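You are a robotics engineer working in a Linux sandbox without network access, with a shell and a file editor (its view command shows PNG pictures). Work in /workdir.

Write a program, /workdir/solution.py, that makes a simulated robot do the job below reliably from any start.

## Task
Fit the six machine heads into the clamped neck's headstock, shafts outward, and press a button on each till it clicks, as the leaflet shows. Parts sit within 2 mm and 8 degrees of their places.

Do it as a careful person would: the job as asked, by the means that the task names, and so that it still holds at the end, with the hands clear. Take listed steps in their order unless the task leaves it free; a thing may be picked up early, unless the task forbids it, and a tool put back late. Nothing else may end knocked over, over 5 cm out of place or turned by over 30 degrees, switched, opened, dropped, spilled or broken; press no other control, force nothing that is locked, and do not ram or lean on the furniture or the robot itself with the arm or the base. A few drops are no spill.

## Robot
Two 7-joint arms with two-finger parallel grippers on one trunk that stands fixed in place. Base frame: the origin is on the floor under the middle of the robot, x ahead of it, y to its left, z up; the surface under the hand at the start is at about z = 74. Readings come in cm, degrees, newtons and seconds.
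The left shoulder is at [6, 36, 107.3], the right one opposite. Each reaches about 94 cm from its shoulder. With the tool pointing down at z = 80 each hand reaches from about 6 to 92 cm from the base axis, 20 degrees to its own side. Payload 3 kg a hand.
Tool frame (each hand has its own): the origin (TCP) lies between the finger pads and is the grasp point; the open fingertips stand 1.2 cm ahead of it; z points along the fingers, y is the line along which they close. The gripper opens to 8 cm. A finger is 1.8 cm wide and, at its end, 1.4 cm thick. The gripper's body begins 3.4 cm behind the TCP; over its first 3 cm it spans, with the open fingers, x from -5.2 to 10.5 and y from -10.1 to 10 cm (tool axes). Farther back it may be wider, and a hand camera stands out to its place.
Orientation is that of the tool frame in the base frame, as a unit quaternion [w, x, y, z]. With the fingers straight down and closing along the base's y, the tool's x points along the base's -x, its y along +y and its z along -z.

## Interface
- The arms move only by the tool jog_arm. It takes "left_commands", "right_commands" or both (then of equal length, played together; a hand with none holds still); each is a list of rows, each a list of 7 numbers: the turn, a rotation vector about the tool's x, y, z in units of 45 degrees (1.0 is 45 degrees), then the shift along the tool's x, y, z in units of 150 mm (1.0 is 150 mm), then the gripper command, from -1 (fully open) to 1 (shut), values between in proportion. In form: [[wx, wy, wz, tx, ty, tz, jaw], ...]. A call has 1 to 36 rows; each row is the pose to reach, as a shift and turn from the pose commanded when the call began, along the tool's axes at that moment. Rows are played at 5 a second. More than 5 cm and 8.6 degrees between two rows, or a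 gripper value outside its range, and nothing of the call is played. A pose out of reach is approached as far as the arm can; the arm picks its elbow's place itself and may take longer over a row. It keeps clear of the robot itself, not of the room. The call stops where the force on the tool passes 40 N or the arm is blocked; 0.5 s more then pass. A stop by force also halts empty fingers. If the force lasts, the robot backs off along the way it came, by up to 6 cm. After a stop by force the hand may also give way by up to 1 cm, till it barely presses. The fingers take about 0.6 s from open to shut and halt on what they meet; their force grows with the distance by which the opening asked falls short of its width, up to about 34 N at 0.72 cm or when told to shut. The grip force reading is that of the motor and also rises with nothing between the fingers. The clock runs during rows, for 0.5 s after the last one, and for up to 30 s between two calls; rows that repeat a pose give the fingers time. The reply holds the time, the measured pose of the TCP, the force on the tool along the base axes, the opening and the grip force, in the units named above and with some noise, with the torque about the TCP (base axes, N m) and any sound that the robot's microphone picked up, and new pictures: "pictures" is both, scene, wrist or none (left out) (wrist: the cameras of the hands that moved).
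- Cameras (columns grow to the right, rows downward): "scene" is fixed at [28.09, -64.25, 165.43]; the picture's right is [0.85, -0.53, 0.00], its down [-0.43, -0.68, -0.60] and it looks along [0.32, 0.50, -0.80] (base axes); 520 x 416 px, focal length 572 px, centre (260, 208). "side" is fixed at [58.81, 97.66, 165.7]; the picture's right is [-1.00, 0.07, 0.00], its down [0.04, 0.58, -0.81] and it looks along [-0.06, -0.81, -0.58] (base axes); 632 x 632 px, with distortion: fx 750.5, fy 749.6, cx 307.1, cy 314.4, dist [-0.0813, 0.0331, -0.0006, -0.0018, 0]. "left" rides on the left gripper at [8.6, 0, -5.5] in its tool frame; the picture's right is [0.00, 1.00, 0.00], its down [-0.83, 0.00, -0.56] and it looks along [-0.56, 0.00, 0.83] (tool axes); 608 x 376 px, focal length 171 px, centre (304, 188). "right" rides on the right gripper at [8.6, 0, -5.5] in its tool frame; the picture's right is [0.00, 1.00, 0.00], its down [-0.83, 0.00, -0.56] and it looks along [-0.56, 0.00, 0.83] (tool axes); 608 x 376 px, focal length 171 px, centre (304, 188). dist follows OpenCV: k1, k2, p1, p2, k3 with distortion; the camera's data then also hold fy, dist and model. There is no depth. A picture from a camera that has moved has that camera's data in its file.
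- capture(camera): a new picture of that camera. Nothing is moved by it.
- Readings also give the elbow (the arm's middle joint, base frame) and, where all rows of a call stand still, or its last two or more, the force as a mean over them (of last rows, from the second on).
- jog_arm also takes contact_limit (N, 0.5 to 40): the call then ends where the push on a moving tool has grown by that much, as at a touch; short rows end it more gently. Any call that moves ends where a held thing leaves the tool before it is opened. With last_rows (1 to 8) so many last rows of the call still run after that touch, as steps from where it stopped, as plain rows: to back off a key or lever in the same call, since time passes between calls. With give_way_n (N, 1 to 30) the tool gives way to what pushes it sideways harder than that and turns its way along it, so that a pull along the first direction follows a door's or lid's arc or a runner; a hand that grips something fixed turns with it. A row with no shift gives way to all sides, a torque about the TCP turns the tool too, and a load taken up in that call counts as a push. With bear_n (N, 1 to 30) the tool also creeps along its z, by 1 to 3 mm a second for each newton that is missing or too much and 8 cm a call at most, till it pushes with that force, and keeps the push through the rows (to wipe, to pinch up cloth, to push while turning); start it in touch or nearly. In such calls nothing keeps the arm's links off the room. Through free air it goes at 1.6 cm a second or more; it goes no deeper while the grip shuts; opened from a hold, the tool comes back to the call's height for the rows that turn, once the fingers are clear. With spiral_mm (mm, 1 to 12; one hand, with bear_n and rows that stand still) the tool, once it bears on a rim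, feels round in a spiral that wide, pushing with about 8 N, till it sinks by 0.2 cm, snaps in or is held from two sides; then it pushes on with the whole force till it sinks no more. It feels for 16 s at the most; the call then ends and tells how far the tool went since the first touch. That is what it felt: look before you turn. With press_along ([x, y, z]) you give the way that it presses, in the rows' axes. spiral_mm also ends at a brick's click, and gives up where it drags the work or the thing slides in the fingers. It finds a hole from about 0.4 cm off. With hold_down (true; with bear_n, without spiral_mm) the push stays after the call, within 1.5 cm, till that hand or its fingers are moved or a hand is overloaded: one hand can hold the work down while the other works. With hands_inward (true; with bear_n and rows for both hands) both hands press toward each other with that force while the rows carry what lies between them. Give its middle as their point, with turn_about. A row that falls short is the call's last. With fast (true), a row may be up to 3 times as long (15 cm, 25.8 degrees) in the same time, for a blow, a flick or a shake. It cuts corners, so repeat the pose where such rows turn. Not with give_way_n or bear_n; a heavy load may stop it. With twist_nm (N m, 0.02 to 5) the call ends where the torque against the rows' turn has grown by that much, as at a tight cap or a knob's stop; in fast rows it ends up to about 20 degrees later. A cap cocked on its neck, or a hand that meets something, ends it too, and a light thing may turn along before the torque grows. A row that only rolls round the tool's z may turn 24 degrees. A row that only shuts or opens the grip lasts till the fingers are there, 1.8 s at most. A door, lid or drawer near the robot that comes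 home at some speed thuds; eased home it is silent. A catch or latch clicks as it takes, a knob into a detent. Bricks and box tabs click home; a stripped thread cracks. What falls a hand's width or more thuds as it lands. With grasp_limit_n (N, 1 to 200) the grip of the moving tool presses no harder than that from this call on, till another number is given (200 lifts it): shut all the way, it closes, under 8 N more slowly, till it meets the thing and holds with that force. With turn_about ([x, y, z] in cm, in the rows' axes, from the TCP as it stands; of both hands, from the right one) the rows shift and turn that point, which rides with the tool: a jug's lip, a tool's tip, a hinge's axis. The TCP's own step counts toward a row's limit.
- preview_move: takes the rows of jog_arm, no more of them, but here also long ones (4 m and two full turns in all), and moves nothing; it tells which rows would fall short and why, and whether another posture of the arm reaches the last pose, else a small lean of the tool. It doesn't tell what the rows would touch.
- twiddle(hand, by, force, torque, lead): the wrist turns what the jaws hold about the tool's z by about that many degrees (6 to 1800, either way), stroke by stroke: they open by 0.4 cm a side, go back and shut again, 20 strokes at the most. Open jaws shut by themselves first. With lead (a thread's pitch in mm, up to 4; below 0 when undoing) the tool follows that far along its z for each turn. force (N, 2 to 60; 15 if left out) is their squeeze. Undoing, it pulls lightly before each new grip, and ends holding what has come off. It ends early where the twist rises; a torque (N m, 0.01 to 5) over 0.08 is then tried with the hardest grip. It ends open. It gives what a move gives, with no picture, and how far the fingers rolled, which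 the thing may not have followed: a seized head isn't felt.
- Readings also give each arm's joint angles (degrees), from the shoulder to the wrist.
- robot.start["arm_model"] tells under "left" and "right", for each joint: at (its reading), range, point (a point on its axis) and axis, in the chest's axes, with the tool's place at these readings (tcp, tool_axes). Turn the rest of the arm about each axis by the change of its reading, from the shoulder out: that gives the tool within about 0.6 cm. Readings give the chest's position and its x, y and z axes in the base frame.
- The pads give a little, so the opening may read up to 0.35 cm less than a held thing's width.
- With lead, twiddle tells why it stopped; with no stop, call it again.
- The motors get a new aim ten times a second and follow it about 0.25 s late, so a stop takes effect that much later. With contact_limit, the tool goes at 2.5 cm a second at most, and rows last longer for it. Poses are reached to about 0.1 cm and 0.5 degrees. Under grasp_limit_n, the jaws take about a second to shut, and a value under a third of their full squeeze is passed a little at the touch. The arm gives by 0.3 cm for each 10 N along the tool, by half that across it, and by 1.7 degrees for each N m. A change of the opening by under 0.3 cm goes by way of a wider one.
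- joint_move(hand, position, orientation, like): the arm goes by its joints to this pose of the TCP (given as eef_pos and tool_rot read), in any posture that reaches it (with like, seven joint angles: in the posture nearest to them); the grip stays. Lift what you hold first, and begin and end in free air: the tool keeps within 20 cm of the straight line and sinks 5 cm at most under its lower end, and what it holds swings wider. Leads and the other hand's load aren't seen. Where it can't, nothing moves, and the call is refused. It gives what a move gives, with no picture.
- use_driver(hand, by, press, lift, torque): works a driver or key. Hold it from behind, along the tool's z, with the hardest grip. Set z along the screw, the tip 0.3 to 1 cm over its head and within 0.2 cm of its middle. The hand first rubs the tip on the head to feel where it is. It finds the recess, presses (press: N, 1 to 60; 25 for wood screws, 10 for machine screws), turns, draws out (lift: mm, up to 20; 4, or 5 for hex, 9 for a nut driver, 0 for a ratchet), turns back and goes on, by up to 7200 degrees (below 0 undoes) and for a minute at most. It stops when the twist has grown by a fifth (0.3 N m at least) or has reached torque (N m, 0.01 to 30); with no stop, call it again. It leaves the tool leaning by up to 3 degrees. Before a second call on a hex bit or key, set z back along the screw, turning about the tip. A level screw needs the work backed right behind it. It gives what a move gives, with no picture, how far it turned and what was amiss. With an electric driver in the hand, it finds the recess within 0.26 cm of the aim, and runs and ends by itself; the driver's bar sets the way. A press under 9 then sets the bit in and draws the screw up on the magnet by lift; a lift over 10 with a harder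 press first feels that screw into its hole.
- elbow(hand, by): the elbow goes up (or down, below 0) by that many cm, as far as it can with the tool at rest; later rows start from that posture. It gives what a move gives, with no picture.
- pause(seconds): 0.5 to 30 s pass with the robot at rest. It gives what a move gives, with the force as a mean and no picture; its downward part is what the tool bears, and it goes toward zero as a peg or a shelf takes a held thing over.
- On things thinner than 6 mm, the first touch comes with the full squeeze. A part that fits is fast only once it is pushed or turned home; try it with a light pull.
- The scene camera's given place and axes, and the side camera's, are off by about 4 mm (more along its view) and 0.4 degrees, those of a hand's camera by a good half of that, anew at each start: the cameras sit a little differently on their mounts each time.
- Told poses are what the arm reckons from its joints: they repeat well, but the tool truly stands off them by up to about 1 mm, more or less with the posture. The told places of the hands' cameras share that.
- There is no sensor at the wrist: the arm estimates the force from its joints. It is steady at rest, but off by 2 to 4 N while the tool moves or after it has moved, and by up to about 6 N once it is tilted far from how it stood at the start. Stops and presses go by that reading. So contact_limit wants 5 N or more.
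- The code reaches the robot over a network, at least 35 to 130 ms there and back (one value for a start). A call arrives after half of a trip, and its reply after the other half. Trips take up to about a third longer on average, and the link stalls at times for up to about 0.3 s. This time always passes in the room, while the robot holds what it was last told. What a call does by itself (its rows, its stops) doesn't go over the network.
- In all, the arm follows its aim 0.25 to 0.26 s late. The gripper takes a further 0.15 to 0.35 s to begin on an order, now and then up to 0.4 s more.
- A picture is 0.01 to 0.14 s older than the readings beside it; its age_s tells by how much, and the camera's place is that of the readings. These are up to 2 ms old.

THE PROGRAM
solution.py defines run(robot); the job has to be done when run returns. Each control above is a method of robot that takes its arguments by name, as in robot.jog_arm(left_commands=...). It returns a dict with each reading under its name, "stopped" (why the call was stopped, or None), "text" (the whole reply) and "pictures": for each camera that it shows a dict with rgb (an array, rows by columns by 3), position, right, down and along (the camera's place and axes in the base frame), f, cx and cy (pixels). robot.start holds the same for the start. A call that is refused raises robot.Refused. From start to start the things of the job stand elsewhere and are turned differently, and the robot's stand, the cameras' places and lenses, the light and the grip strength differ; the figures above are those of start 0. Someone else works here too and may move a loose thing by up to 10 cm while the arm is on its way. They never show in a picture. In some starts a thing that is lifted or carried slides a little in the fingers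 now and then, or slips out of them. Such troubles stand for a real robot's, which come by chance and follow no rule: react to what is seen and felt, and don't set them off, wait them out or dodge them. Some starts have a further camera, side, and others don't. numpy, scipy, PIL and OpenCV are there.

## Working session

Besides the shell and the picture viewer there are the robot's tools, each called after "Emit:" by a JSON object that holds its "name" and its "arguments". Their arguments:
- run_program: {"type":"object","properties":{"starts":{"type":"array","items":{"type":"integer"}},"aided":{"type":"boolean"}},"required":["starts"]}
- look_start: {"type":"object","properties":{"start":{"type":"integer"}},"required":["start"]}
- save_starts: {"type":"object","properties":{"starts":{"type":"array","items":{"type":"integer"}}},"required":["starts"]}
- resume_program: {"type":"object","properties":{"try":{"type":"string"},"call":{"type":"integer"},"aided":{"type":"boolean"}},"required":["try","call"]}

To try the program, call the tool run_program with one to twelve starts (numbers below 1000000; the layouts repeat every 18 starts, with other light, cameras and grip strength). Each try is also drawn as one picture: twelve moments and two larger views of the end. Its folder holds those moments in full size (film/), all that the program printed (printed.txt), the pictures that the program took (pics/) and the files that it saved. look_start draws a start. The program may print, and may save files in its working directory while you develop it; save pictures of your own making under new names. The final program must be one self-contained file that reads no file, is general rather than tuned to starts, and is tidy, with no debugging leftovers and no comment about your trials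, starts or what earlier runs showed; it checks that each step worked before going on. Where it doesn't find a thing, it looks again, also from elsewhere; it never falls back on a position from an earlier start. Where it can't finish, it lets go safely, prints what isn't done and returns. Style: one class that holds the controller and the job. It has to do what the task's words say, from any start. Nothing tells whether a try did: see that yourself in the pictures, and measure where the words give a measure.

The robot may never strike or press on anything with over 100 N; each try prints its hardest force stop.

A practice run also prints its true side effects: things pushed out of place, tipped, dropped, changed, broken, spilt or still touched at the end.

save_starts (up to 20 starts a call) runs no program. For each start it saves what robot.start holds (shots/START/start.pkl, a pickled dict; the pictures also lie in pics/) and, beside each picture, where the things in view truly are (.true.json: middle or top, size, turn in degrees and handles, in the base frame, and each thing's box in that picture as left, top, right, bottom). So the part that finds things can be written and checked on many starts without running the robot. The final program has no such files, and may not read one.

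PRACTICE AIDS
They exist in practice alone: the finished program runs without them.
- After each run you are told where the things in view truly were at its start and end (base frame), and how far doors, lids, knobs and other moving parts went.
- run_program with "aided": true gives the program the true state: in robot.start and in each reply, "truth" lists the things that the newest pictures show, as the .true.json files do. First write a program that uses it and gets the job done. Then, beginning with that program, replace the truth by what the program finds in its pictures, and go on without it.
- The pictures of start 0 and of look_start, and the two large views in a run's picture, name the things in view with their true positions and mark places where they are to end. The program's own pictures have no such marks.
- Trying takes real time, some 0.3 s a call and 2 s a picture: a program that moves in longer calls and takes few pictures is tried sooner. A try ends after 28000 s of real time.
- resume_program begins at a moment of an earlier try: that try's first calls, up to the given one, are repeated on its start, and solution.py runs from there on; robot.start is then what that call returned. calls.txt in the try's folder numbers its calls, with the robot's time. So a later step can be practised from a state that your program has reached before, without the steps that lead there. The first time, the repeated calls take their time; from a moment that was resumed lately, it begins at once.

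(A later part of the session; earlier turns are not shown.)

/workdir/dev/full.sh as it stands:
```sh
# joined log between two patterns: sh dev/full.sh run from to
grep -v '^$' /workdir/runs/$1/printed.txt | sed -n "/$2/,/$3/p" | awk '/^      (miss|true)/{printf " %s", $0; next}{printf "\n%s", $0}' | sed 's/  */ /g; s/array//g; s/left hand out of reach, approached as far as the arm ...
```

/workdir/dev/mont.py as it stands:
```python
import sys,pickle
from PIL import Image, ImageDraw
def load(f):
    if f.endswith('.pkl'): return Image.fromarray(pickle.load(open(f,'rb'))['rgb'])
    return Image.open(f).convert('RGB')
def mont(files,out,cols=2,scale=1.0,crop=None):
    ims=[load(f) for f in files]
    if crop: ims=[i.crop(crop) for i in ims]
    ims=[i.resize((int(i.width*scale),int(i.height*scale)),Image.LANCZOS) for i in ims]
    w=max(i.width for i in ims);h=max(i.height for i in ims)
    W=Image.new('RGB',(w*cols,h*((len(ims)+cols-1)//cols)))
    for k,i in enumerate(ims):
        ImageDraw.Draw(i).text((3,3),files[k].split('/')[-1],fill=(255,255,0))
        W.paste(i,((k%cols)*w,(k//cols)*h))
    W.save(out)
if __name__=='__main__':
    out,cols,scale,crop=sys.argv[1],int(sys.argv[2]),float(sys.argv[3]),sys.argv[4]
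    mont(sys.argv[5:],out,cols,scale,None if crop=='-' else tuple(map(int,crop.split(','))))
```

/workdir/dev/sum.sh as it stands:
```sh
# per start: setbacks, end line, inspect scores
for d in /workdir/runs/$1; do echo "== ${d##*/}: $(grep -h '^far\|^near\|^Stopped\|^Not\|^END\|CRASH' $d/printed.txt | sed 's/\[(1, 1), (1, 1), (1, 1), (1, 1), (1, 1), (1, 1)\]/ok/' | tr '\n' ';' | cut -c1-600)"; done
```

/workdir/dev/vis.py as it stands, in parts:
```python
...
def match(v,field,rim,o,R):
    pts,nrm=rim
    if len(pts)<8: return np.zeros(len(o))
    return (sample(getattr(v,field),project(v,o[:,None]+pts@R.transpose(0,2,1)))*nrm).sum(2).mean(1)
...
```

Emit:
{"name": "run_program", "arguments": {"starts": [48,49,50,51,52,53,54,55,56,57,58,59]}}

```text
start 48: the program ran to its end; ended at 633 s after 385 calls; force stops 0; side effects: none; picture: runs/038_start48/film.png
truly, at the start (base frame, cm): machine head middle [47.3, 19.4, 76.6], turned -81.0 degrees; machine head middle [48.2, 14.2, 76.6], turned -81.0 degrees; machine head middle [49.0, 9.1, 76.6], turned -81.0 degrees; machine head middle [54.0, 20.5, 76.6], turned -81.0 degrees; machine head middle [54.9, 15.3, 76.6], turned -81.0 degrees; machine head middle [55.7, 10.2, 76.6], turned -81.0 degrees; tuning button middle [72.5, 8.2, 76.3], turned -73.0 degrees; tuning button middle [74.0, 3.2, 76.3], turned -73.0 degrees; tuning button middle [75.5, -1.8, 76.3], turned -73.0 degrees; tuning button middle [77.4, 9.7, 76.3], turned -73.0 degrees; tuning button middle [79.0, 4.7, 76.3], turned -73.0 degrees; tuning button middle [80.5, -0.2, 76.3], turned -73.0 degrees; drilled walnut block middle [51.6, 14.8, 75.6], turned -81.0 degrees
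truly, at the end (base frame, cm): machine head middle [68.9, -11.0, 79.6], turned -89.0 degrees; machine head middle [68.9, -7.0, 79.6], turned -90.0 degrees; machine head middle [62.5, -11.0, 79.6], turned 89.0 degrees; machine head middle [68.9, -3.0, 79.6], turned -91.0 degrees; machine head middle [62.5, -7.0, 79.6], turned 90.0 degrees; machine head middle [62.5, -3.0, 79.6], turned 91.0 degrees; tuning button middle [71.4, -11.0, 80.9], turned 91.0 degrees; tuning button middle [71.4, -7.0, 80.9], turned 90.0 degrees; tuning button middle [60.0, -10.9, 80.9], turned 89.0 degrees; tuning button middle [71.4, -3.1, 80.9], turned 89.0 degrees; tuning button middle [60.0, -7.0, 80.9], turned 90.0 degrees; tuning button middle [60.0, -3.1, 80.9], turned 91.0 degrees; drilled walnut block middle [51.6, 14.8, 75.6], turned -81.0 degrees; grooved walnut block middle [76.7, 4.1, 74.9], turned -74.0 degrees

start 49: the program ran to its end; ended at 556 s after 321 calls; force stops 0; side effects: none; picture: runs/038_start49/film.png
truly, at the start (base frame, cm): machine head middle [44.7, 22.0, 76.6], turned -67.0 degrees; machine head middle [46.8, 17.2, 76.6], turned -67.0 degrees; machine head middle [48.8, 12.4, 76.6], turned -67.0 degrees; machine head middle [51.0, 24.7, 76.6], turned -67.0 degrees; machine head middle [53.0, 19.9, 76.6], turned -67.0 degrees; machine head middle [55.0, 15.1, 76.6], turned -67.0 degrees; tuning button middle [64.0, 20.4, 76.3], turned -73.0 degrees; tuning button middle [65.6, 15.5, 76.3], turned -73.0 degrees; tuning button middle [67.1, 10.5, 76.3], turned -73.0 degrees; tuning button middle [69.0, 21.9, 76.3], turned -73.0 degrees; tuning button middle [70.5, 17.0, 76.3], turned -73.0 degrees; tuning button middle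 [72.0, 12.0, 76.3], turned -73.0 degrees; leaflet middle [85.4, -17.1, 87.3], turned -89.0 degrees; drilled walnut block middle [50.0, 18.6, 75.6], turned -67.0 degrees
truly, at the end (base frame, cm): machine head middle [63.9, -11.0, 79.6], turned -89.0 degrees; machine head middle [63.9, -7.0, 79.6], turned -90.0 degrees; machine head middle [57.5, -11.0, 79.6], turned 90.0 degrees; machine head middle [63.9, -3.0, 79.6], turned -91.0 degrees; machine head middle [57.5, -7.0, 79.6], turned 89.0 degrees; machine head middle [57.5, -3.0, 79.6], turned 91.0 degrees; tuning button middle [66.4, -10.9, 80.9], turned 91.0 degrees; tuning button middle [66.4, -7.1, 80.9], turned 90.0 degrees; tuning button middle [55.0, -11.0, 80.9], turned 90.0 degrees; tuning button middle [66.4, -3.1, 80.9], turned 89.0 degrees; tuning button middle [55.0, -6.9, 80.9], turned 89.0 degrees; tuning button middle [55.0, -3.1, 80.9], turned 91.0 degrees; drilled walnut block middle [50.0, 18.6, 75.6], turned -67.0 degrees; grooved walnut block middle [68.0, 16.2, 74.9], turned -73.0 degrees

start 50: the program ran to its end; ended at 595 s after 344 calls; force stops 0; side effects: none; picture: runs/038_start50/film.png
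truly, at the start (base frame, cm): machine head middle [53.6, 21.3, 76.6], turned -93.0 degrees; machine head middle [53.3, 16.1, 76.6], turned -93.0 degrees; machine head middle [53.0, 10.9, 76.6], turned -93.0 degrees; machine head middle [60.4, 21.0, 76.6], turned -93.0 degrees; machine head middle [60.1, 15.8, 76.6], turned -93.0 degrees; machine head middle [59.8, 10.6, 76.6], turned -93.0 degrees; tuning button middle [69.7, 23.3, 76.3], turned -85.0 degrees; tuning button middle [70.1, 18.1, 76.3], turned -85.0 degrees; tuning button middle [70.5, 12.9, 76.3], turned -85.0 degrees; tuning button middle [74.9, 23.7, 76.3], turned -85.0 degrees; tuning button middle [75.3, 18.5, 76.3], turned -85.0 degrees; tuning button middle [75.7, 13.4, 76.3], turned -85.0 degrees; drilled walnut block middle [56.8, 15.9, 75.6], turned -93.0 degrees
truly, at the end (base frame, cm): machine head middle [68.9, -11.0, 79.6], turned -90.0 degrees; machine head middle [68.9, -7.0, 79.6], turned -89.0 degrees; machine head middle [68.9, -3.0, 79.6], turned -90.0 degrees; machine head middle [62.5, -11.0, 79.6], turned 91.0 degrees; machine head middle [62.5, -7.0, 79.6], turned 90.0 degrees; machine head middle [62.5, -3.0, 79.6], turned 90.0 degrees; tuning button middle [71.4, -11.0, 80.9], turned 90.0 degrees; tuning button middle [71.4, -6.9, 80.9], turned 91.0 degrees; tuning button middle [71.4, -3.0, 80.9], turned 90.0 degrees; tuning button middle [60.0, -11.0, 80.9], turned 91.0 degrees; tuning button middle [60.0, -7.0, 80.9], turned 90.0 degrees; tuning button middle [60.0, -3.0, 80.9], turned 90.0 degrees; drilled walnut block middle [56.8, 15.9, 75.6], turned -93.0 degrees; grooved walnut block middle [72.7, 18.3, 74.9], turned -86.0 degrees

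start 51: the program ran to its end; ended at 572 s after 328 calls; force stops 0; side effects: none; picture: runs/038_start51/film.png
truly, at the start (base frame, cm): machine head middle [48.0, 26.5, 76.6], turned -88.0 degrees; machine head middle [48.2, 21.3, 76.6], turned -88.0 degrees; machine head middle [48.3, 16.1, 76.6], turned -88.0 degrees; machine head middle [54.8, 26.7, 76.6], turned -88.0 degrees; machine head middle [55.0, 21.5, 76.6], turned -88.0 degrees; machine head middle [55.1, 16.3, 76.6], turned -88.0 degrees; tuning button middle [67.6, 24.9, 76.3], turned -71.0 degrees; tuning button middle [69.3, 20.0, 76.3], turned -71.0 degrees; tuning button middle [70.9, 15.1, 76.3], turned -71.0 degrees; tuning button middle [72.5, 26.6, 76.3], turned -71.0 degrees; tuning button middle [74.2, 21.7, 76.3], turned -71.0 degrees; tuning button middle [75.8, 16.7, 76.3], turned -71.0 degrees; drilled walnut block middle [51.6, 21.4, 75.6], turned -88.0 degrees
truly, at the end (base frame, cm): machine head middle [63.9, -6.0, 79.6], turned -89.0 degrees; machine head middle [63.9, -2.0, 79.6], turned -90.0 degrees; machine head middle [63.9, 2.0, 79.6], turned -91.0 degrees; machine head middle [57.5, -6.0, 79.6], turned 90.0 degrees; machine head middle [57.5, -2.0, 79.6], turned 90.0 degrees; machine head middle [57.5, 2.0, 79.6], turned 90.0 degrees; tuning button middle [66.4, -6.0, 80.9], turned 91.0 degrees; tuning button middle [66.4, -2.0, 80.9], turned 90.0 degrees; tuning button middle [55.0, -6.0, 80.9], turned 90.0 degrees; tuning button middle [66.4, 1.9, 80.9], turned 89.0 degrees; tuning button middle [55.0, -2.0, 80.9], turned 90.0 degrees; tuning button middle [55.0, 2.0, 80.9], turned 90.0 degrees; drilled walnut block middle [51.6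, 21.4, 75.6], turned -88.0 degrees; grooved walnut block middle [71.8, 20.9, 74.9], turned -72.0 degrees

start 52: the program ran to its end; ended at 699 s after 411 calls; force stops 0; side effects: none; picture: runs/038_start52/film.png
truly, at the start (base frame, cm): machine head middle [40.2, 10.3, 76.6], turned -57.0 degrees; machine head middle [43.0, 6.0, 76.6], turned -57.0 degrees; machine head middle [45.9, 1.6, 76.6], turned -57.0 degrees; machine head middle [45.9, 14.0, 76.6], turned -57.0 degrees; machine head middle [48.7, 9.7, 76.6], turned -57.0 degrees; machine head middle [51.6, 5.3, 76.6], turned -57.0 degrees; tuning button middle [63.0, 20.1, 76.3], turned -95.0 degrees; tuning button middle [62.5, 14.9, 76.3], turned -95.0 degrees; tuning button middle [62.1, 9.7, 76.3], turned -95.0 degrees; tuning button middle [68.1, 19.6, 76.3], turned -95.0 degrees; tuning button middle [67.7, 14.4, 76.3], turned -95.0 degrees; tuning button middle [67.3, 9.3, 76.3], turned -95.0 degrees; drilled walnut block middle [46.0, 7.9, 75.6], turned -57.0 degrees; grooved walnut block middle [65.1, 14.7, 74.9], turned -95.0 degrees; leaflet middle [89.8, 0.9, 87.3], turned -85.0 degrees
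truly, at the end (base frame, cm): machine head middle [63.9, -11.0, 79.6], turned -91.0 degrees; machine head middle [63.9, -3.0, 79.6], turned -89.0 degrees; machine head middle [57.5, -7.0, 79.6], turned 90.0 degrees; machine head middle [63.9, -7.0, 79.6], turned -90.0 degrees; machine head middle [57.5, -11.0, 79.6], turned 90.0 degrees; machine head middle [57.5, -3.0, 79.6], turned 89.0 degrees; tuning button middle [66.4, -11.1, 80.9], turned 89.0 degrees; tuning button middle [66.4, -7.1, 80.9], turned 90.0 degrees; tuning button middle [66.4, -3.0, 80.9], turned 91.0 degrees; tuning button middle [55.0, -11.0, 80.9], turned 90.0 degrees; tuning button middle [55.0, -7.0, 80.9], turned 90.0 degrees; tuning button middle [55.0, -2.9, 80.9], turned 89.0 degrees; drilled walnut block middle [46.0, 7.9, 75.6], turned -57.0 degrees; grooved walnut block middle [65.2, 14.7, 74.9], turned -95.0 degrees

start 53: the program ran to its end; ended at 515 s after 301 calls; force stops 0; side effects: none; picture: runs/038_start53/film.png
truly, at the start (base frame, cm): machine head middle [50.8, 19.5, 76.6], turned -122.0 degrees; machine head middle [48.1, 15.0, 76.6], turned -122.0 degrees; machine head middle [45.4, 10.6, 76.6], turned -122.0 degrees; machine head middle [56.6, 15.9, 76.6], turned -122.0 degrees; machine head middle [53.9, 11.5, 76.6], turned -122.0 degrees; machine head middle [51.2, 7.0, 76.6], turned -122.0 degrees; tuning button middle [65.6, 12.0, 76.3], turned -94.0 degrees; tuning button middle [65.2, 6.8, 76.3], turned -94.0 degrees; tuning button middle [64.9, 1.6, 76.3], turned -94.0 degrees; tuning button middle [70.8, 11.6, 76.3], turned -94.0 degrees; tuning button middle [70.4, 6.4, 76.3], turned -94.0 degrees; tuning button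 middle [70.1, 1.2, 76.3], turned -94.0 degrees; drilled walnut block middle [51.0, 13.2, 75.6], turned -122.0 degrees; leaflet middle [89.0, -5.9, 87.3], turned -90.0 degrees
truly, at the end (base frame, cm): machine head middle [63.9, -8.0, 79.6], turned -89.0 degrees; machine head middle [63.9, -12.0, 79.6], turned -90.0 degrees; machine head middle [63.9, -16.0, 79.6], turned -89.0 degrees; machine head middle [57.5, -8.0, 79.6], turned 89.0 degrees; machine head middle [57.5, -12.0, 79.6], turned 91.0 degrees; machine head middle [57.5, -16.0, 79.6], turned 91.0 degrees; tuning button middle [66.4, -15.9, 80.9], turned 91.0 degrees; tuning button middle [66.4, -12.0, 80.9], turned 90.0 degrees; tuning button middle [66.4, -8.0, 80.9], turned 91.0 degrees; tuning button middle [55.0, -16.0, 80.9], turned 91.0 degrees; tuning button middle [55.0, -12.1, 80.9], turned 91.0 degrees; tuning button middle [55.0, -7.9, 80.9], turned 89.0 degrees; drilled walnut block middle [51.0, 13.2, 75.6], turned -122.0 degrees; grooved walnut block middle [67.8, 6.6, 74.9], turned -94.0 degrees

start 54: the program ran to its end; ended at 567 s after 325 calls; force stops 0; side effects: none; picture: runs/038_start54/film.png
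truly, at the start (base frame, cm): machine head middle [49.3, 24.9, 76.6], turned -106.0 degrees; machine head middle [47.9, 19.9, 76.6], turned -106.0 degrees; machine head middle [46.5, 14.9, 76.6], turned -106.0 degrees; machine head middle [55.8, 23.1, 76.6], turned -106.0 degrees; machine head middle [54.4, 18.1, 76.6], turned -106.0 degrees; machine head middle [53.0, 13.1, 76.6], turned -106.0 degrees; tuning button middle [78.5, 18.0, 76.3], turned -88.0 degrees; tuning button middle [78.7, 12.8, 76.3], turned -88.0 degrees; tuning button middle [78.9, 7.6, 76.3], turned -88.0 degrees; tuning button middle [83.7, 18.2, 76.3], turned -88.0 degrees; tuning button middle [83.9, 13.0, 76.3], turned -88.0 degrees; tuning button middle [84.1, 7.8, 76.3], turned -88.0 degrees; drilled walnut block middle [51.2, 19.0, 75.6], turned -106.0 degrees
truly, at the end (base frame, cm): machine head middle [63.9, -11.0, 79.6], turned -90.0 degrees; machine head middle [63.9, -7.0, 79.6], turned -89.0 degrees; machine head middle [63.9, -3.0, 79.6], turned -91.0 degrees; machine head middle [57.5, -11.0, 79.6], turned 90.0 degrees; machine head middle [57.5, -7.0, 79.6], turned 91.0 degrees; machine head middle [57.5, -3.0, 79.6], turned 90.0 degrees; tuning button middle [66.4, -11.0, 80.9], turned 90.0 degrees; tuning button middle [66.4, -7.0, 80.9], turned 91.0 degrees; tuning button middle [66.4, -3.0, 80.9], turned 89.0 degrees; tuning button middle [55.0, -11.0, 80.9], turned 90.0 degrees; tuning button middle [55.0, -7.0, 80.9], turned 91.0 degrees; tuning button middle [55.0, -3.0, 80.9], turned 90.0 degrees; drilled walnut block middle [51.2, 19.0, 75.6], turned -106.0 degrees

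start 55: the program ran to its end; ended at 557 s after 335 calls; force stops 0; side effects: none; picture: runs/038_start55/film.png
truly, at the start (base frame, cm): machine head middle [49.6, 30.6, 76.6], turned -106.0 degrees; machine head middle [48.1, 25.6, 76.6], turned -106.0 degrees; machine head middle [46.7, 20.6, 76.6], turned -106.0 degrees; machine head middle [56.1, 28.7, 76.6], turned -106.0 degrees; machine head middle [54.6, 23.7, 76.6], turned -106.0 degrees; machine head middle [53.2, 18.7, 76.6], turned -106.0 degrees; tuning button middle [66.4, 30.3, 76.3], turned -100.0 degrees; tuning button middle [65.6, 25.2, 76.3], turned -100.0 degrees; tuning button middle [64.7, 20.1, 76.3], turned -100.0 degrees; tuning button middle [71.6, 29.5, 76.3], turned -100.0 degrees; tuning button middle [70.7, 24.3, 76.3], turned -100.0 degrees; tuning button middle [69.8, 19.2, 76.3], turned -100.0 degrees
truly, at the end (base frame, cm): machine head middle [68.9, 7.0, 79.6], turned -91.0 degrees; machine head middle [68.9, -1.0, 79.6], turned -89.0 degrees; machine head middle [68.9, 3.0, 79.6], turned -89.0 degrees; machine head middle [62.5, 7.0, 79.6], turned 90.0 degrees; machine head middle [62.5, -1.0, 79.6], turned 91.0 degrees; machine head middle [62.5, 3.0, 79.6], turned 89.0 degrees; tuning button middle [71.4, 3.1, 80.9], turned 91.0 degrees; tuning button middle [71.4, -1.0, 80.9], turned 91.0 degrees; tuning button middle [71.4, 7.0, 80.9], turned 89.0 degrees; tuning button middle [60.0, 3.1, 80.9], turned 89.0 degrees; tuning button middle [60.0, -1.1, 80.9], turned 91.0 degrees; tuning button middle [60.0, 7.0, 80.9], turned 90.0 degrees; drilled walnut block middle [51.5, 24.6, 75.6], turned -106.0 degrees; grooved walnut block middle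 [68.2, 24.7, 74.9], turned -99.0 degrees

start 56: the program ran to its end; ended at 534 s after 313 calls; force stops 0; side effects: none; picture: runs/038_start56/film.png
truly, at the start (base frame, cm): machine head middle [49.6, 14.0, 76.6], turned -115.0 degrees; machine head middle [47.4, 9.3, 76.6], turned -115.0 degrees; machine head middle [45.2, 4.6, 76.6], turned -115.0 degrees; machine head middle [55.7, 11.2, 76.6], turned -115.0 degrees; machine head middle [53.6, 6.5, 76.6], turned -115.0 degrees; machine head middle [51.4, 1.7, 76.6], turned -115.0 degrees; tuning button middle [67.4, 19.1, 76.3], turned -96.0 degrees; tuning button middle [66.9, 13.9, 76.3], turned -96.0 degrees; tuning button middle [66.3, 8.7, 76.3], turned -96.0 degrees; tuning button middle [72.5, 18.6, 76.3], turned -96.0 degrees; tuning button middle [72.0, 13.4, 76.3], turned -96.0 degrees; tuning button middle [71.5, 8.2, 76.3], turned -96.0 degrees; leaflet middle [88.9, -6.4, 87.3], turned -91.0 degrees; grooved walnut block middle [69.4, 13.6, 74.9], turned -96.0 degrees; drilled walnut block middle [50.6, 7.9, 75.6], turned -115.0 degrees
truly, at the end (base frame, cm): machine head middle [63.9, -16.0, 79.6], turned -90.0 degrees; machine head middle [63.9, -12.0, 79.6], turned -90.0 degrees; machine head middle [63.9, -8.0, 79.6], turned -89.0 degrees; machine head middle [57.5, -16.0, 79.6], turned 91.0 degrees; machine head middle [57.5, -12.0, 79.6], turned 90.0 degrees; machine head middle [57.5, -8.0, 79.6], turned 91.0 degrees; tuning button middle [66.4, -16.0, 80.9], turned 90.0 degrees; tuning button middle [66.4, -12.0, 80.9], turned 90.0 degrees; tuning button middle [66.4, -7.9, 80.9], turned 91.0 degrees; tuning button middle [55.0, -16.1, 80.9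], turned 91.0 degrees; tuning button middle [55.0, -12.0, 80.9], turned 90.0 degrees; tuning button middle [55.0, -8.0, 80.9], turned 91.0 degrees; drilled walnut block middle [50.6, 7.9, 75.6], turned -115.0 degrees; grooved walnut block middle [69.4, 13.7, 74.9], turned -96.0 degrees

start 57: the program ran to its end; ended at 558 s after 313 calls; force stops 0; side effects: none; picture: runs/038_start57/film.png
truly, at the start (base frame, cm): machine head middle [42.3, 17.3, 76.6], turned -65.0 degrees; machine head middle [44.5, 12.6, 76.6], turned -65.0 degrees; machine head middle [46.7, 7.9, 76.6], turned -65.0 degrees; machine head middle [48.4, 20.2, 76.6], turned -65.0 degrees; machine head middle [50.7, 15.5, 76.6], turned -65.0 degrees; machine head middle [52.9, 10.8, 76.6], turned -65.0 degrees; tuning button middle [64.4, 20.4, 76.3], turned -105.0 degrees; tuning button middle [63.1, 15.4, 76.3], turned -105.0 degrees; tuning button middle [61.8, 10.3, 76.3], turned -105.0 degrees; tuning button middle [69.4, 19.1, 76.3], turned -105.0 degrees; tuning button middle [68.1, 14.0, 76.3], turned -105.0 degrees; tuning button middle [66.8, 9.0, 76.3], turned -105.0 degrees; leaflet middle [94.7, 1.6, 87.3], turned -89.0 degrees; grooved walnut block middle [65.6, 14.7, 74.9], turned -105.0 degrees
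truly, at the end (base frame, cm): machine head middle [68.9, -11.0, 79.6], turned -90.0 degrees; machine head middle [68.9, -7.0, 79.6], turned -90.0 degrees; machine head middle [62.5, -7.0, 79.6], turned 89.0 degrees; machine head middle [68.9, -3.0, 79.6], turned -90.0 degrees; machine head middle [62.5, -11.0, 79.6], turned 90.0 degrees; machine head middle [62.5, -3.0, 79.6], turned 90.0 degrees; tuning button middle [71.4, -11.0, 80.9], turned 90.0 degrees; tuning button middle [71.4, -7.0, 80.9], turned 90.0 degrees; tuning button middle [71.4, -3.0, 80.9], turned 90.0 degrees; tuning button middle [60.0, -11.0, 80.9], turned 90.0 degrees; tuning button middle [60.0, -6.9, 80.9], turned 89.0 degrees; tuning button middle [60.0, -3.0, 80.9], turned 90.0 degrees; drilled walnut block middle [47.7, 14.1, 75.6], turned -65.0 degrees; grooved walnut block middle [65.6, 14.7, 74.9], turned -105.0 degrees

start 58: the program ran to its end; ended at 546 s after 317 calls; force stops 0; side effects: none; picture: runs/038_start58/film.png
truly, at the start (base frame, cm): machine head middle [48.9, 14.6, 76.6], turned -110.0 degrees; machine head middle [47.1, 9.8, 76.6], turned -110.0 degrees; machine head middle [45.3, 4.9, 76.6], turned -110.0 degrees; machine head middle [55.3, 12.3, 76.6], turned -110.0 degrees; machine head middle [53.5, 7.4, 76.6], turned -110.0 degrees; machine head middle [51.6, 2.5, 76.6], turned -110.0 degrees; tuning button middle [72.6, 22.9, 76.3], turned -92.0 degrees; tuning button middle [72.5, 17.7, 76.3], turned -92.0 degrees; tuning button middle [72.3, 12.5, 76.3], turned -92.0 degrees; tuning button middle [77.8, 22.7, 76.3], turned -92.0 degrees; tuning button middle [77.7, 17.5, 76.3], turned -92.0 degrees; tuning button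 middle [77.5, 12.3, 76.3], turned -92.0 degrees; drilled walnut block middle [50.3, 8.5, 75.6], turned -110.0 degrees; grooved walnut block middle [75.1, 17.6, 74.9], turned -92.0 degrees
truly, at the end (base frame, cm): machine head middle [68.9, -6.0, 79.6], turned -90.0 degrees; machine head middle [68.9, -2.0, 79.6], turned -90.0 degrees; machine head middle [68.9, 2.0, 79.6], turned -89.0 degrees; machine head middle [62.5, -6.0, 79.6], turned 90.0 degrees; machine head middle [62.5, -2.0, 79.6], turned 89.0 degrees; machine head middle [62.5, 2.0, 79.6], turned 91.0 degrees; tuning button middle [71.4, -6.0, 80.9], turned 90.0 degrees; tuning button middle [71.4, -2.0, 80.9], turned 90.0 degrees; tuning button middle [71.4, 2.1, 80.9], turned 91.0 degrees; tuning button middle [60.0, -6.0, 80.9], turned 90.0 degrees; tuning button middle [60.0, -2.0, 80.9], turned 89.0 degrees; tuning button middle [60.0, 1.9, 80.9], turned 91.0 degrees; drilled walnut block middle [50.3, 8.5, 75.6], turned -110.0 degrees; grooved walnut block middle [75.1, 17.6, 74.9], turned -92.0 degrees

start 59: the program ran to its end; ended at 580 s after 331 calls; force stops 0; side effects: none; picture: runs/038_start59/film.png
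truly, at the start (base frame, cm): machine head middle [48.9, 14.4, 76.6], turned -94.0 degrees; machine head middle [48.5, 9.2, 76.6], turned -94.0 degrees; machine head middle [48.2, 4.0, 76.6], turned -94.0 degrees; machine head middle [55.6, 14.0, 76.6], turned -94.0 degrees; machine head middle [55.3, 8.8, 76.6], turned -94.0 degrees; machine head middle [55.0, 3.6, 76.6], turned -94.0 degrees; tuning button middle [75.0, 23.1, 76.3], turned -100.0 degrees; tuning button middle [74.0, 18.0, 76.3], turned -100.0 degrees; tuning button middle [73.1, 12.9, 76.3], turned -100.0 degrees; tuning button middle [80.1, 22.1, 76.3], turned -100.0 degrees; tuning button middle [79.2, 17.0, 76.3], turned -100.0 degrees; tuning button middle [78.2, 11.9, 76.3], turned -100.0 degrees; drilled walnut block middle [52.0, 9.0, 75.6], turned -94.0 degrees
truly, at the end (base frame, cm): machine head middle [68.9, -6.0, 79.6], turned -89.0 degrees; machine head middle [68.9, -2.0, 79.6], turned -89.0 degrees; machine head middle [68.9, 2.0, 79.6], turned -90.0 degrees; machine head middle [62.5, -6.0, 79.6], turned 90.0 degrees; machine head middle [62.5, -2.0, 79.6], turned 90.0 degrees; machine head middle [62.5, 2.0, 79.6], turned 91.0 degrees; tuning button middle [71.4, -6.0, 80.9], turned 91.0 degrees; tuning button middle [71.4, -1.9, 80.9], turned 91.0 degrees; tuning button middle [71.4, 2.0, 80.9], turned 90.0 degrees; tuning button middle [60.0, -6.0, 80.9], turned 90.0 degrees; tuning button middle [60.0, -2.0, 80.9], turned 90.0 degrees; tuning button middle [60.0, 2.0, 80.9], turned 91.0 degrees; drilled walnut block middle [52.0, 9.0, 75.6], turned -94.0 degrees; grooved walnut block middle [76.6, 17.5, 74.9], turned -100.0 degrees
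```

```bash
cd /workdir; sh dev/sum.sh '038_*'
```

```text
== 038_start48: END ok t 632.9 cpu 26;
== 038_start49: END ok t 555.7 cpu 23;
== 038_start50: END ok t 594.8 cpu 24;
== 038_start51: END ok t 572.3 cpu 23;
== 038_start52: END ok t 699.1 cpu 28;
== 038_start53: END ok t 514.6 cpu 22;
== 038_start54: END ok t 566.5 cpu 24;
== 038_start55: END ok t 556.6 cpu 24;
== 038_start56: END ok t 533.8 cpu 23;
== 038_start57: END ok t 558.2 cpu 23;
== 038_start58: END ok t 545.6 cpu 23;
== 038_start59: END ok t 580.1 cpu 24;
```

```bash
cd /workdir; cat > dev/loops.py <<'EOF'
import glob,re,sys,collections
H=collections.defaultdict(collections.Counter); odd=[]
for f in sorted(glob.glob(f'/workdir/runs/{sys.argv[1]}/printed.txt')):
    steps=[]
    for l in open(f):
        if l.startswith('STEP'): steps.append([l.strip(),collections.Counter()])
        elif steps:
            c=steps[-1][1]
            if l.startswith('  SHAFT'): c['inspect']+=1
            m=re.match(r'  LOOK v\d+_(\w+)',l)
            if m: c['look_'+m[1]]+=1
            if re.match(r'  j\d+ \S+ level_button',l): c['level']+=1
    for n,(name,c) in enumerate(steps):
        rnd=n//6
        for k,v in c.items(): H[rnd,k][v]+=1
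        if c['inspect']>5 or c['look_thread_button']>2 or c['level']>2 or c['look_head_in_hand']>1 or c['look_head_in_seat']>2: odd.append((f.split('/')[-2],name,dict(c)))
for k in sorted(H): print(k,sorted(H[k].items()))
for o in odd: print(o)
EOF
python dev/loops.py '031_*'; echo; python dev/loops.py '038_*'
```

```text
(0, 'look_close_look') [(2, 72)]
(0, 'look_head_in_hand') [(1, 72)]
(0, 'look_head_in_seat') [(1, 58), (2, 11), (3, 1), (4, 2)]
(1, 'inspect') [(2, 37), (3, 34), (4, 1)]
(1, 'level') [(1, 72)]
(1, 'look_close_look') [(2, 70), (4, 2)]
(1, 'look_examine') [(3, 1)]
(1, 'look_inspect_button') [(2, 37), (3, 34), (4, 1)]
(1, 'look_sightings') [(2, 1), (10, 1), (12, 1)]
(1, 'look_thread_button') [(1, 67), (2, 5)]
(2, 'inspect') [(1, 71), (2, 1)]
(2, 'look_inspect_button') [(1, 71), (2, 1)]
('031_start41', 'STEP fit_head near hole 1 call 68', {'look_close_look': 2, 'look_head_in_hand': 1, 'look_head_in_seat': 3})
('031_start46', 'STEP fit_head far hole 3 call 57', {'look_close_look': 2, 'look_head_in_hand': 1, 'look_head_in_seat': 4})
('031_start46', 'STEP fit_head near hole 2 call 115', {'look_close_look': 2, 'look_head_in_hand': 1, 'look_head_in_seat': 4})

(0, 'look_close_look') [(2, 72)]
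(0, 'look_head_in_hand') [(1, 72)]
(0, 'look_head_in_seat') [(1, 60), (2, 10), (3, 2)]
(1, 'inspect') [(2, 42), (3, 28), (4, 1), (5, 1)]
(1, 'level') [(1, 72)]
(1, 'look_close_look') [(2, 71), (4, 1)]
(1, 'look_inspect_button') [(2, 42), (3, 28), (4, 1), (5, 1)]
(1, 'look_thread_button') [(1, 67), (2, 4), (3, 1)]
(2, 'inspect') [(1, 72)]
(2, 'look_inspect_button') [(1, 72)]
('038_start48', 'STEP fit_head near hole 2 call 92', {'look_close_look': 2, 'look_head_in_hand': 1, 'look_head_in_seat': 3})
('038_start48', 'STEP fit_head near hole 3 call 123', {'look_close_look': 2, 'look_head_in_hand': 1, 'look_head_in_seat': 3})
('038_start48', 'STEP fit_button near hole 3 call 316', {'look_close_look': 4, 'look_thread_button': 3, 'level': 1, 'look_inspect_button': 2, 'inspect': 2})
```

```bash
cd /workdir; for r in 038_start52 038_start48; do grep -h '^STEP' runs/$r/printed.txt | awk '{printf "%s ", $NF}'; echo; done; sh dev/full.sh 038_start52 'STEP fit_button far hole 1' 'STEP fit_button far hole 2' 150 | grep -v 'FIT\|LOOK' | head -42; grep -h 'head_in_seat' runs/031_start46/printed.txt | grep FITT | cut -c1-120
```

```text
78 100 116 139 162 179 198 245 271 299 328 361 395 398 400 402 405 407 
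22 38 53 68 92 123 154 190 225 254 288 316 369 372 374 376 379 381 

STEP fit_button far hole 1 call 198
 j199 t323 travel<close_look n18 [56.04 20.43 83.93] [-94.6 -6.8 0.1] F [ 0.7 -0.9 0.1] op 2.18 0.0 miss [0.08 0.01 0.06]
 j201 t324 close_look<fetch n4 [62.93 19.92 81.94] [-94.1 -6.7 0. ] F [ 1.1 0.3 -0.6] op 2.18 0.0 miss [-0.01 0.01 0.07]
 FLIP [1.31, 1.22]
 j203 t327 settle<pinch n4 [62.96 19.94 79.29] [-94.6 -7.2 0. ] F [-0.4 -0.1 0.3] op 2.18 0.2 miss [0.04 0.06 0.02]
 j204 t328 pinch<grasp n6 [62.97 19.83 77.39] [-95. -7.1 -0. ] F [-0.2 0.5 1.8] op 2.18 0.1 miss [ 0.05 -0.05 0.02]
 j205 t330 set_fingers<pinch n2 [62.97 19.81 77.38] [-95.1 -6.7 0.1] F [ 0.2 -0. 1.8] op 0.76 32.6 
 j206 t331 shift<fetch n3 [62.9 19.79 78.86] [-95.1 -6.8 0.1] F [-1.2 1. -2. ] op 0.76 33.1 miss [-0.07 -0.02 -0.02]
 j207 t337 travel<thread_button n25 [ 68.26 -10.96 84.52] [-0.2 -6.7 0. ] F [-0.2 -0.1 0.9] op 0.76 33.6 true travel [] miss [-0.05 0.08 0.04]
 j208 t339 thread_button<fit_button n7 [ 68.36 -11.07 81.99] [ 0.3 -6.7 -0. ] F [0.3 0. 1.6] op 0.76 33.0 true thread_button [] miss [ 0.05 -0.03 0.01
 j209 t340 settle<thread_button n2 [ 68.22 -11.06 82.01] [ 0.2 -6.7 -0. ] F [ 2.1 -0.5 0.1] op 0.76 32.3 true settle [] miss [-0.09 -0.02 0.03]
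 j211 t341 settle<thread_button n2 [ 68.06 -11.03 81.96] [ 0.3 -6.7 -0. ] F [ 1.8 0.2 -0.4] op 0.76 33.8 true settle [] miss [ 0.05 0.03 -0.09]
 j212 t342 settle<thread_button n2 [ 68.02 -11.04 82.11] [-0.2 -6.7 0. ] F [ 1.1 0.4 -0.9] op 0.76 33.0 true settle [] miss [0.01 0.02 0.06]
 j213 t343 settle<thread_button n2 [ 67.98 -11.15 82.1 ] [ 0.4 -7.1 -0.3] F [ 1.2 -0.7 -1.3] op 0.76 33.9 true settle [] miss [-0.03 -0.09 0.05]
 j214 t346 thread_button<fit_button n12 [ 66.94 -11.03 82.04] [-0.2 -6.7 0. ] F [-0.4 0.6 -0.3] op 0.76 33.6 true thread_button [] miss [ 0. 0.04 -0.0
 j215 t347 set_fingers<let_go n2 [ 66.94 -11.03 82.03] [-0.2 -6.7 0. ] F [-0.2 0.6 -0.1] op 1.95 0.0 
 j216 t348 shift<let_go n4 [ 66.92 -11.04 84.19] [-0.2 -6.7 -0.1] F [-0.2 0.7 -1.4] op 1.95 0.0 miss [-0.02 -0.01 -0.04]
 j217 t351 travel<level_button n5 [67.07 -8.77 83.95] [0.2 0.3 0.3] F [0.6 1.4 0.8] op 0.0 25.6 true travel [] miss [ 0.06 -0.02 0.03]
 j218 t356 level_button<fit_button n25 [ 66.96 -10.98 83.24] [ 0.2 -0.2 0.1] F [-1.1 1.5 -1.6] op 0.0 25.8 true level_button [] miss [-0.05 0.07 0.02]
 j219 t358 travel<inspect_button n6 [ 69.48 -11.09 82.88] [ 0.1 -0.2 -0.3] F [0.1 0.8 1.2] op 0.0 26.0 miss [ 0.05 -0.05 0.01]
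 SHAFT far hole 1 [0.7] [ 0.01 -0.73] []
 j221 t360 travel<push_button n5 [ 69.36 -11. 81.61] [ 0.1 0.3 -0.2] F [-0.1 3. 0.4] op 0.0 26.3 true travel [] miss [-0.07 0.04 -0.06]
 j222 t361 settle<push_button n2 [ 69.17 -11.01 81.73] [0.1 0.1 0.3] F [ 0.1 -0.1 -0.1] op 0.0 26.0 true settle [] miss [0.04 0.03 0.06]
 j223 t364 push_button<fit_button n10 [ 68.36 -11.07 81.73] [ 0.1 -0.5 0.1] F [ 1.8 -1.6 0.5] op 0.0 25.8 ['heard: snap'] true push_button [] miss [ 0
 j224 t365 push_button<fit_button n4 [ 69.33 -10.97 81.56] [ 0.1 0.3 -0.2] F [-0.1 -0.9 -1.6] op 0.0 25.5 true push_button [] miss [-0.1 0.07 -0.11]
 j225 t367 travel<inspect_button n7 [ 69.42 -11.12 82.93] [0. 0.1 0.2] F [ 1.4 2.1 -0.8] op 0.0 25.5 miss [-0.01 -0.08 0.06]
 SHAFT far hole 1 [0.74] [-0.13 1.29] []
 j227 t370 travel<push_button n5 [ 69.48 -11.04 81.61] [-0. -0.3 0.1] F [ 0.5 1.1 -0.7] op 0.0 25.7 true travel [] miss [ 0.05 0. -0.06]
 j228 t371 settle<push_button n2 [ 69.11 -11.09 81.75] [-0. 0.2 -0.3] F [ 1.5 0.6 -0.5] op 0.0 26.0 true settle [] miss [-0.02 -0.05 0.08]
 j229 t372 settle<push_button n2 [ 69.16 -11.01 81.63] [0. 0.1 0.2] F [1.1 1.4 0.3] op 0.0 25.6 true settle [] miss [ 0.03 0.03 -0.04]
 j230 t375 push_button<fit_button n12 [ 68.35 -10.94 81.68] [ 0. -0.6 0. ] F [ 3.9 0.8 -1.4] op 0.0 26.2 true push_button [] miss [ 0.04 -0.05 0.01]
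 j231 t376 push_button<fit_button n4 [ 69.4 -10.96 81.67] [ 0.6 0.1 -0.3] F [ 0.2 -1.3 0.7] op 0.0 26.0 true push_button [] miss [-0.03 0.08 -0. ]
 j232 t378 travel<inspect_button n7 [ 69.41 -11.1 82.85] [0. 0.5 0.3] F [-1. 0.2 0.7] op 0.0 26.0 miss [-0.02 -0.06 -0.02]
 SHAFT far hole 1 [0.72] [-0.11 1.46] []
 j234 t380 travel<push_button n5 [ 69.43 -10.96 81.66] [-0. -0.3 0.1] F [1.3 0.9 1.3] op 0.0 25.9 true travel [] miss [-0. 0.08 -0.01]
 j235 t381 settle<push_button n2 [ 69.16 -11.11 81.7 ] [-0. 0.3 -0.3] F [ 0.2 -0.8 -0.4] op 0.0 26.0 true settle [] miss [ 0.03 -0.07 0.03]
 j236 t384 push_button<fit_button n12 [ 68.37 -10.92 81.72] [ 0. -0.5 0. ] F [ 5.3 -0.6 0.7] op 0.0 25.4 true push_button [] miss [ 0.06 -0. 0.05]
 j237 t386 push_button<fit_button n4 [ 69.37 -10.98 81.57] [0. 0.2 0.3] F [ 0.1 0. -0.3] op 0.0 25.6 true push_button [] miss [-0.06 0.06 -0.1 ]
 j238 t388 travel<inspect_button n7 [ 69.4 -11.08 82.85] [ 0.3 0.3 -0.3] F [1.4 1. 0.8] op 0.0 26.0 miss [-0.03 -0.04 -0.02]
 SHAFT far hole 1 [0.75] [-0.2 -0.27] []
 j240 t390 travel<push_button n5 [ 69.43 -11.06 81.69] [ 0.5 -0.3 -0. ] F [0.9 2. 2.3] op 0.0 25.4 true travel [] miss [-0. -0.02 0.02]
  FITT head_in_seat<true_head 0.60 [ 0.02 -0.02  0.    0.    0.   -0.2 ] [0.1 0.  0. ] 
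  FITT head_in_seat<true_head 0.59 [ 0.12 -0.05  0.    0.    0.   -0.86] [-0.6  0.   0. ] 
  FITT head_in_seat<true_head 0.58 [ 0.27 -0.12  0.    0.    0.   -1.05] [-0.8  0.   0. ] 
  FITT head_in_seat<true_head 0.61 [ 0.24 -0.08  0.    0.    0.    0.41] [0.7 0.  0. ] 
  FITT head_in_seat<true_head 0.57 [ 0.3  -0.11  0.    0.    0.    0.47] [0.7 0.  0. ] 
  FITT head_in_seat<true_head 0.59 [ 0.28 -0.09  0.    0.    0.    0.16] [0.4 0.  0. ] 
  FITT head_in_seat<true_head 0.59 [ 0.19  0.09  0.    0.    0.   -0.39] [-180.1    0.     0. ] 
  FITT head_in_seat<true_head 0.58 [ 0.16  0.12  0.    0.    0.   -2.16] [-181.9    0.     0. ] 
  FITT head_in_seat<true_head 0.56 [0.23 0.13 0.   0.   0.   1.16] [-178.6    0.     0. ] 
  FITT head_in_seat<true_head 0.57 [ 0.23  0.12  0.    0.    0.   -0.77] [-180.5    0.     0. ] 
  FITT head_in_seat<true_head 0.57 [ 0.2   0.09  0.    0.    0.   -0.33] [-180.1    0.     0. ] 
  FITT head_in_seat<true_head 0.59 [ 0.16  0.15  0.    0.    0.   -1.07] [-180.8    0.     0. ] 
```

```bash
cd /workdir; cat > dev/margins.py <<'EOF'
import glob,re,sys,collections,numpy as np
V=collections.defaultdict(list)
for f in sorted(sum((glob.glob(f'/workdir/runs/{g}/printed.txt') for g in sys.argv[1:]),[])):
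    n=f.split('/')[-2]; step=None
    for l in open(f):
        if l.startswith('STEP'): step='head' if 'fit_head' in l else 'button'
        if m:=re.match(r'HOLES \((?:np.float32\()?([\d.]+)',l): V['holes'].append((float(m[1]),n))
        if l.startswith('NECK'): V['-misfit'].append((-float(l.split()[-1]),n))
        if m:=re.match(r'  FITT (\w+)<\S+ ([\d.-]+)',l): V[m[1]+' '+step].append((float(m[2]),n))
        if m:=re.match(r'  FIT thread_button\S+ ([\d.-]+)',l): V['thread head'].append((float(m[1]),n))
        if m:=re.match(r'  FIT mouth_in_hand\S+ ([\d.-]+)',l): V['mouth'].append((float(m[1]),n))
        if m:=re.match(r'  SHAFT \w+ hole \d \[([\d.]+)',l): V['inspect'].append((float(m[1]),n))
        if m:=re.match(r'  FLIP \[(.*), (.*)\]',l): V['-flip '+step].append((round(-float(m[2])/float(m[1]),2),n))
for k,v in V.items():
    v.sort(); print(k,len(v),np.percentile([x[0] for x in v],[5,50,95]).round(2),[(a,b[-2:]) for a,b in v[:6]])
EOF
python dev/margins.py '029_*' '031_*' '038_*'
```

```text
holes 38 [0.55 0.71 0.71] [(0.48177004, '52'), (0.54472256, '52'), (0.5548031, '52'), (0.64397794, '27'), (0.7019706, '51'), (0.70422626, '46')]
-misfit 38 [-0.37 -0.18 -0.1 ] [(-0.85, '52'), (-0.8, '52'), (-0.3, '27'), (-0.3, '43'), (-0.28, '46'), (-0.25, '34')]
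-flip head 216 [-0.67 -0.6  -0.53] [(-0.73, '46'), (-0.71, '46'), (-0.71, '46'), (-0.69, '40'), (-0.69, '44'), (-0.69, '56')]
close_look head 216 [0.57 0.62 0.65] [(0.52, '27'), (0.54, '35'), (0.54, '35'), (0.55, '40'), (0.56, '27'), (0.56, '27')]
head_in_hand head 217 [0.42 0.49 0.54] [(0.28, '52'), (0.33, '52'), (0.34, '52'), (0.37, '41'), (0.38, '49'), (0.39, '28')]
head_in_seat head 254 [0.57 0.63 0.66] [(0.45, '54'), (0.49, '54'), (0.5, '36'), (0.51, '47'), (0.51, '54'), (0.52, '36')]
-flip button 222 [-1.   -0.89 -0.82] [(-1.59, '28'), (-1.42, '29'), (-1.33, '29'), (-1.05, '46'), (-1.05, '53'), (-1.03, '51')]
close_look button 232 [0.67 0.75 0.8 ] [(0.23, '29'), (0.25, '29'), (0.29, '29'), (0.39, '28'), (0.4, '28'), (0.65, '24')]
thread head 232 [0.66 0.71 0.75] [(0.59, '54'), (0.63, '46'), (0.63, '47'), (0.64, '46'), (0.64, '46'), (0.64, '54')]
mouth 232 [0.36 0.7  0.82] [(0.18, '58'), (0.22, '29'), (0.23, '59'), (0.24, '27'), (0.25, '59'), (0.3, '58')]
inspect 745 [0.65 0.73 0.77] [(0.54, '27'), (0.56, '27'), (0.57, '27'), (0.58, '24'), (0.58, '24'), (0.59, '36')]
```

```bash
cd /workdir; grep -h '^HOLES\|^NECK' runs/038_start52/printed.txt runs/029_start27/printed.txt | cut -c1-200; python dev/mont.py view/a.png 2 1.0 - runs/038_start52/v00[1-6]*.pkl
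```

```text
HOLES (np.float32(0.48177004), array([63.21, 11.98, 80.2 ]), np.float64(-4.0))
NECK [62.83 12.12 78.91 -7.35] [ 0.09 -1.07  0.47] [-2.08 -2.68  1.85] [0.47] 0.85
HOLES (np.float32(0.5548031), array([62.35, 10.65, 80.2 ]), np.float64(-6.0))
NECK [ 62.27  10.84  78.19 -11.9 ] [-0.07 -0.81  0.53] [ 1.19 -1.73  5.25] [0.45] 0.8
HOLES (np.float32(0.54472256), array([60.69, -6.98, 80.2 ]), np.float64(0.0))
NECK [60.7  -7.06 80.22  0.1 ] [-0.03  0.06  0.31] [-0.08  0.18 -0.11] [0.48] 0.15
HOLES (np.float32(0.64397794), array([70.79, -2.04, 80.2 ]), np.float64(0.0))
NECK [70.76 -1.96 80.19  0.15] [ 0.13 -0.05 -0.19] [-0.01 -0.03 -0.17] [0.44] 0.3
```

View /workdir/view/a.png

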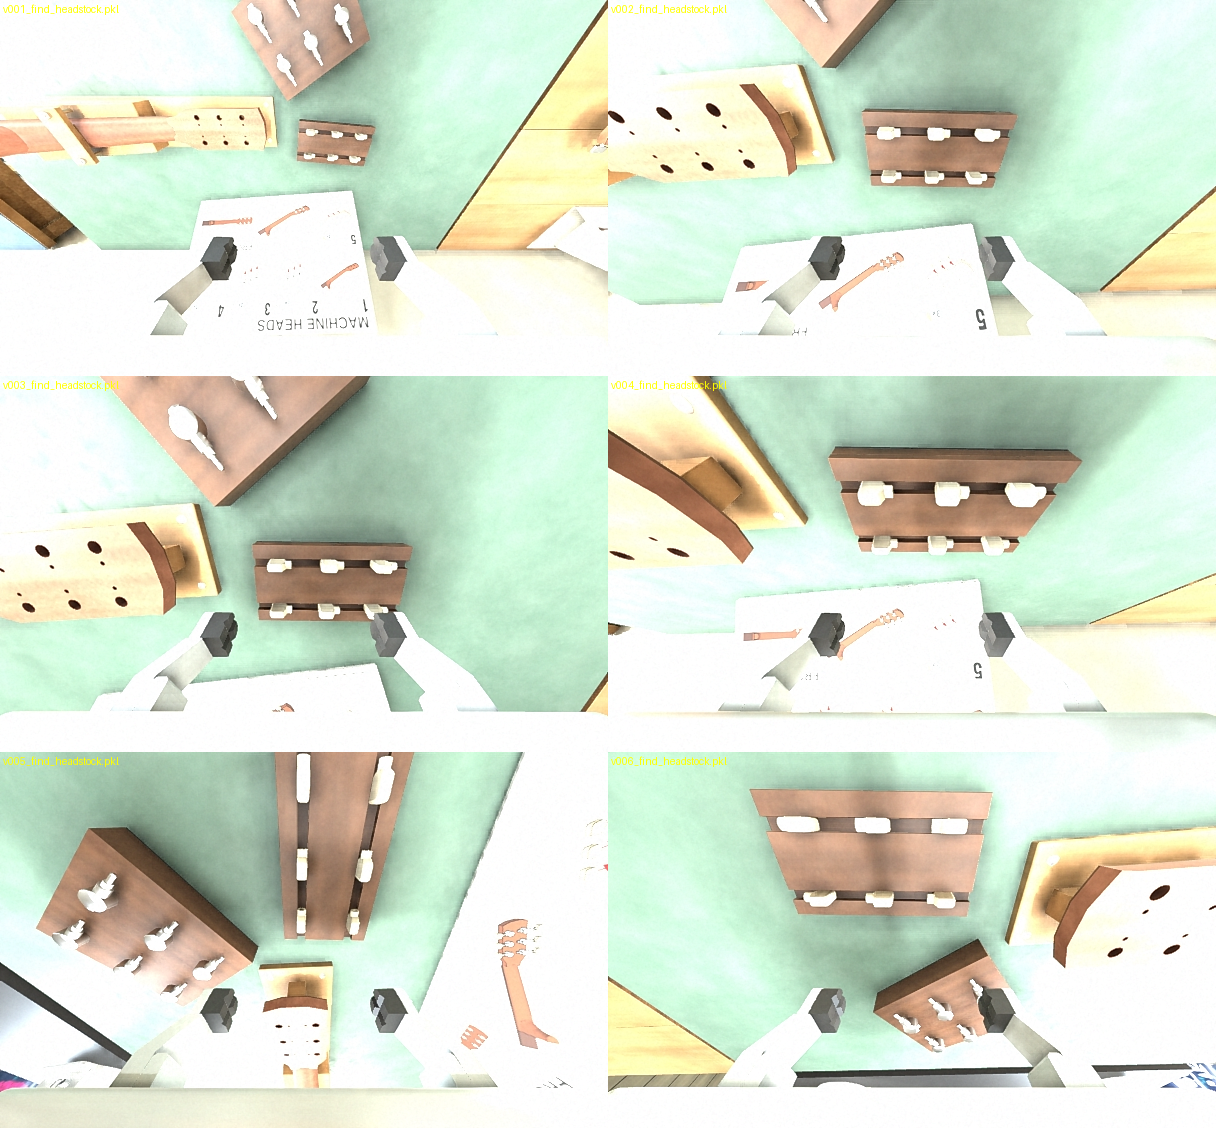

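Emit:
{"name": "save_starts", "arguments": {"starts": [1000,1001,1002,1003,1004,1005,1006,1007,1008,1009,1010,1011,1012,1013,1014,1015,1016,1017,1018,1019]}}

```text
shots/1000: start.pkl, pics/000_scene.true.json, pics/000_right.true.json, pics/000_left.true.json, pics/000_side.true.json
shots/1001: start.pkl, pics/000_scene.true.json, pics/000_right.true.json, pics/000_left.true.json, pics/000_side.true.json
shots/1002: start.pkl, pics/000_scene.true.json, pics/000_right.true.json, pics/000_left.true.json, pics/000_side.true.json
shots/1003: start.pkl, pics/000_scene.true.json, pics/000_right.true.json, pics/000_left.true.json, pics/000_side.true.json
shots/1004: start.pkl, pics/000_scene.true.json, pics/000_right.true.json, pics/000_left.true.json, pics/000_side.true.json
shots/1005: start.pkl, pics/000_scene.true.json, pics/000_right.true.json, pics/000_left.true.json, pics/000_side.true.json
shots/1006: start.pkl, pics/000_scene.true.json, pics/000_right.true.json, pics/000_left.true.json, pics/000_side.true.json
shots/1007: start.pkl, pics/000_scene.true.json, pics/000_right.true.json, pics/000_left.true.json, pics/000_side.true.json
shots/1008: start.pkl, pics/000_scene.true.json, pics/000_right.true.json, pics/000_left.true.json, pics/000_side.true.json
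shots/1009: start.pkl, pics/000_scene.true.json, pics/000_right.true.json, pics/000_left.true.json, pics/000_side.true.json
shots/1010: start.pkl, pics/000_scene.true.json, pics/000_right.true.json, pics/000_left.true.json, pics/000_side.true.json
shots/1011: start.pkl, pics/000_scene.true.json, pics/000_right.true.json, pics/000_left.true.json, pics/000_side.true.json
shots/1012: start.pkl, pics/000_scene.true.json, pics/000_right.true.json, pics/000_left.true.json, pics/000_side.true.json
shots/1013: start.pkl, pics/000_scene.true.json, pics/000_right.true.json, pics/000_left.true.json, pics/000_side.true.json
shots/1014: start.pkl, pics/000_scene.true.json, pics/000_right.true.json, pics/000_left.true.json, pics/000_side.true.json
shots/1015: start.pkl, pics/000_scene.true.json, pics/000_right.true.json, pics/000_left.true.json, pics/000_side.true.json
shots/1016: start.pkl, pics/000_scene.true.json, pics/000_right.true.json, pics/000_left.true.json, pics/000_side.true.json
shots/1017: start.pkl, pics/000_scene.true.json, pics/000_right.true.json, pics/000_left.true.json, pics/000_side.true.json
shots/1018: start.pkl, pics/000_scene.true.json, pics/000_right.true.json, pics/000_left.true.json, pics/000_side.true.json
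shots/1019: start.pkl, pics/000_scene.true.json, pics/000_right.true.json, pics/000_left.true.json, pics/000_side.true.json
```

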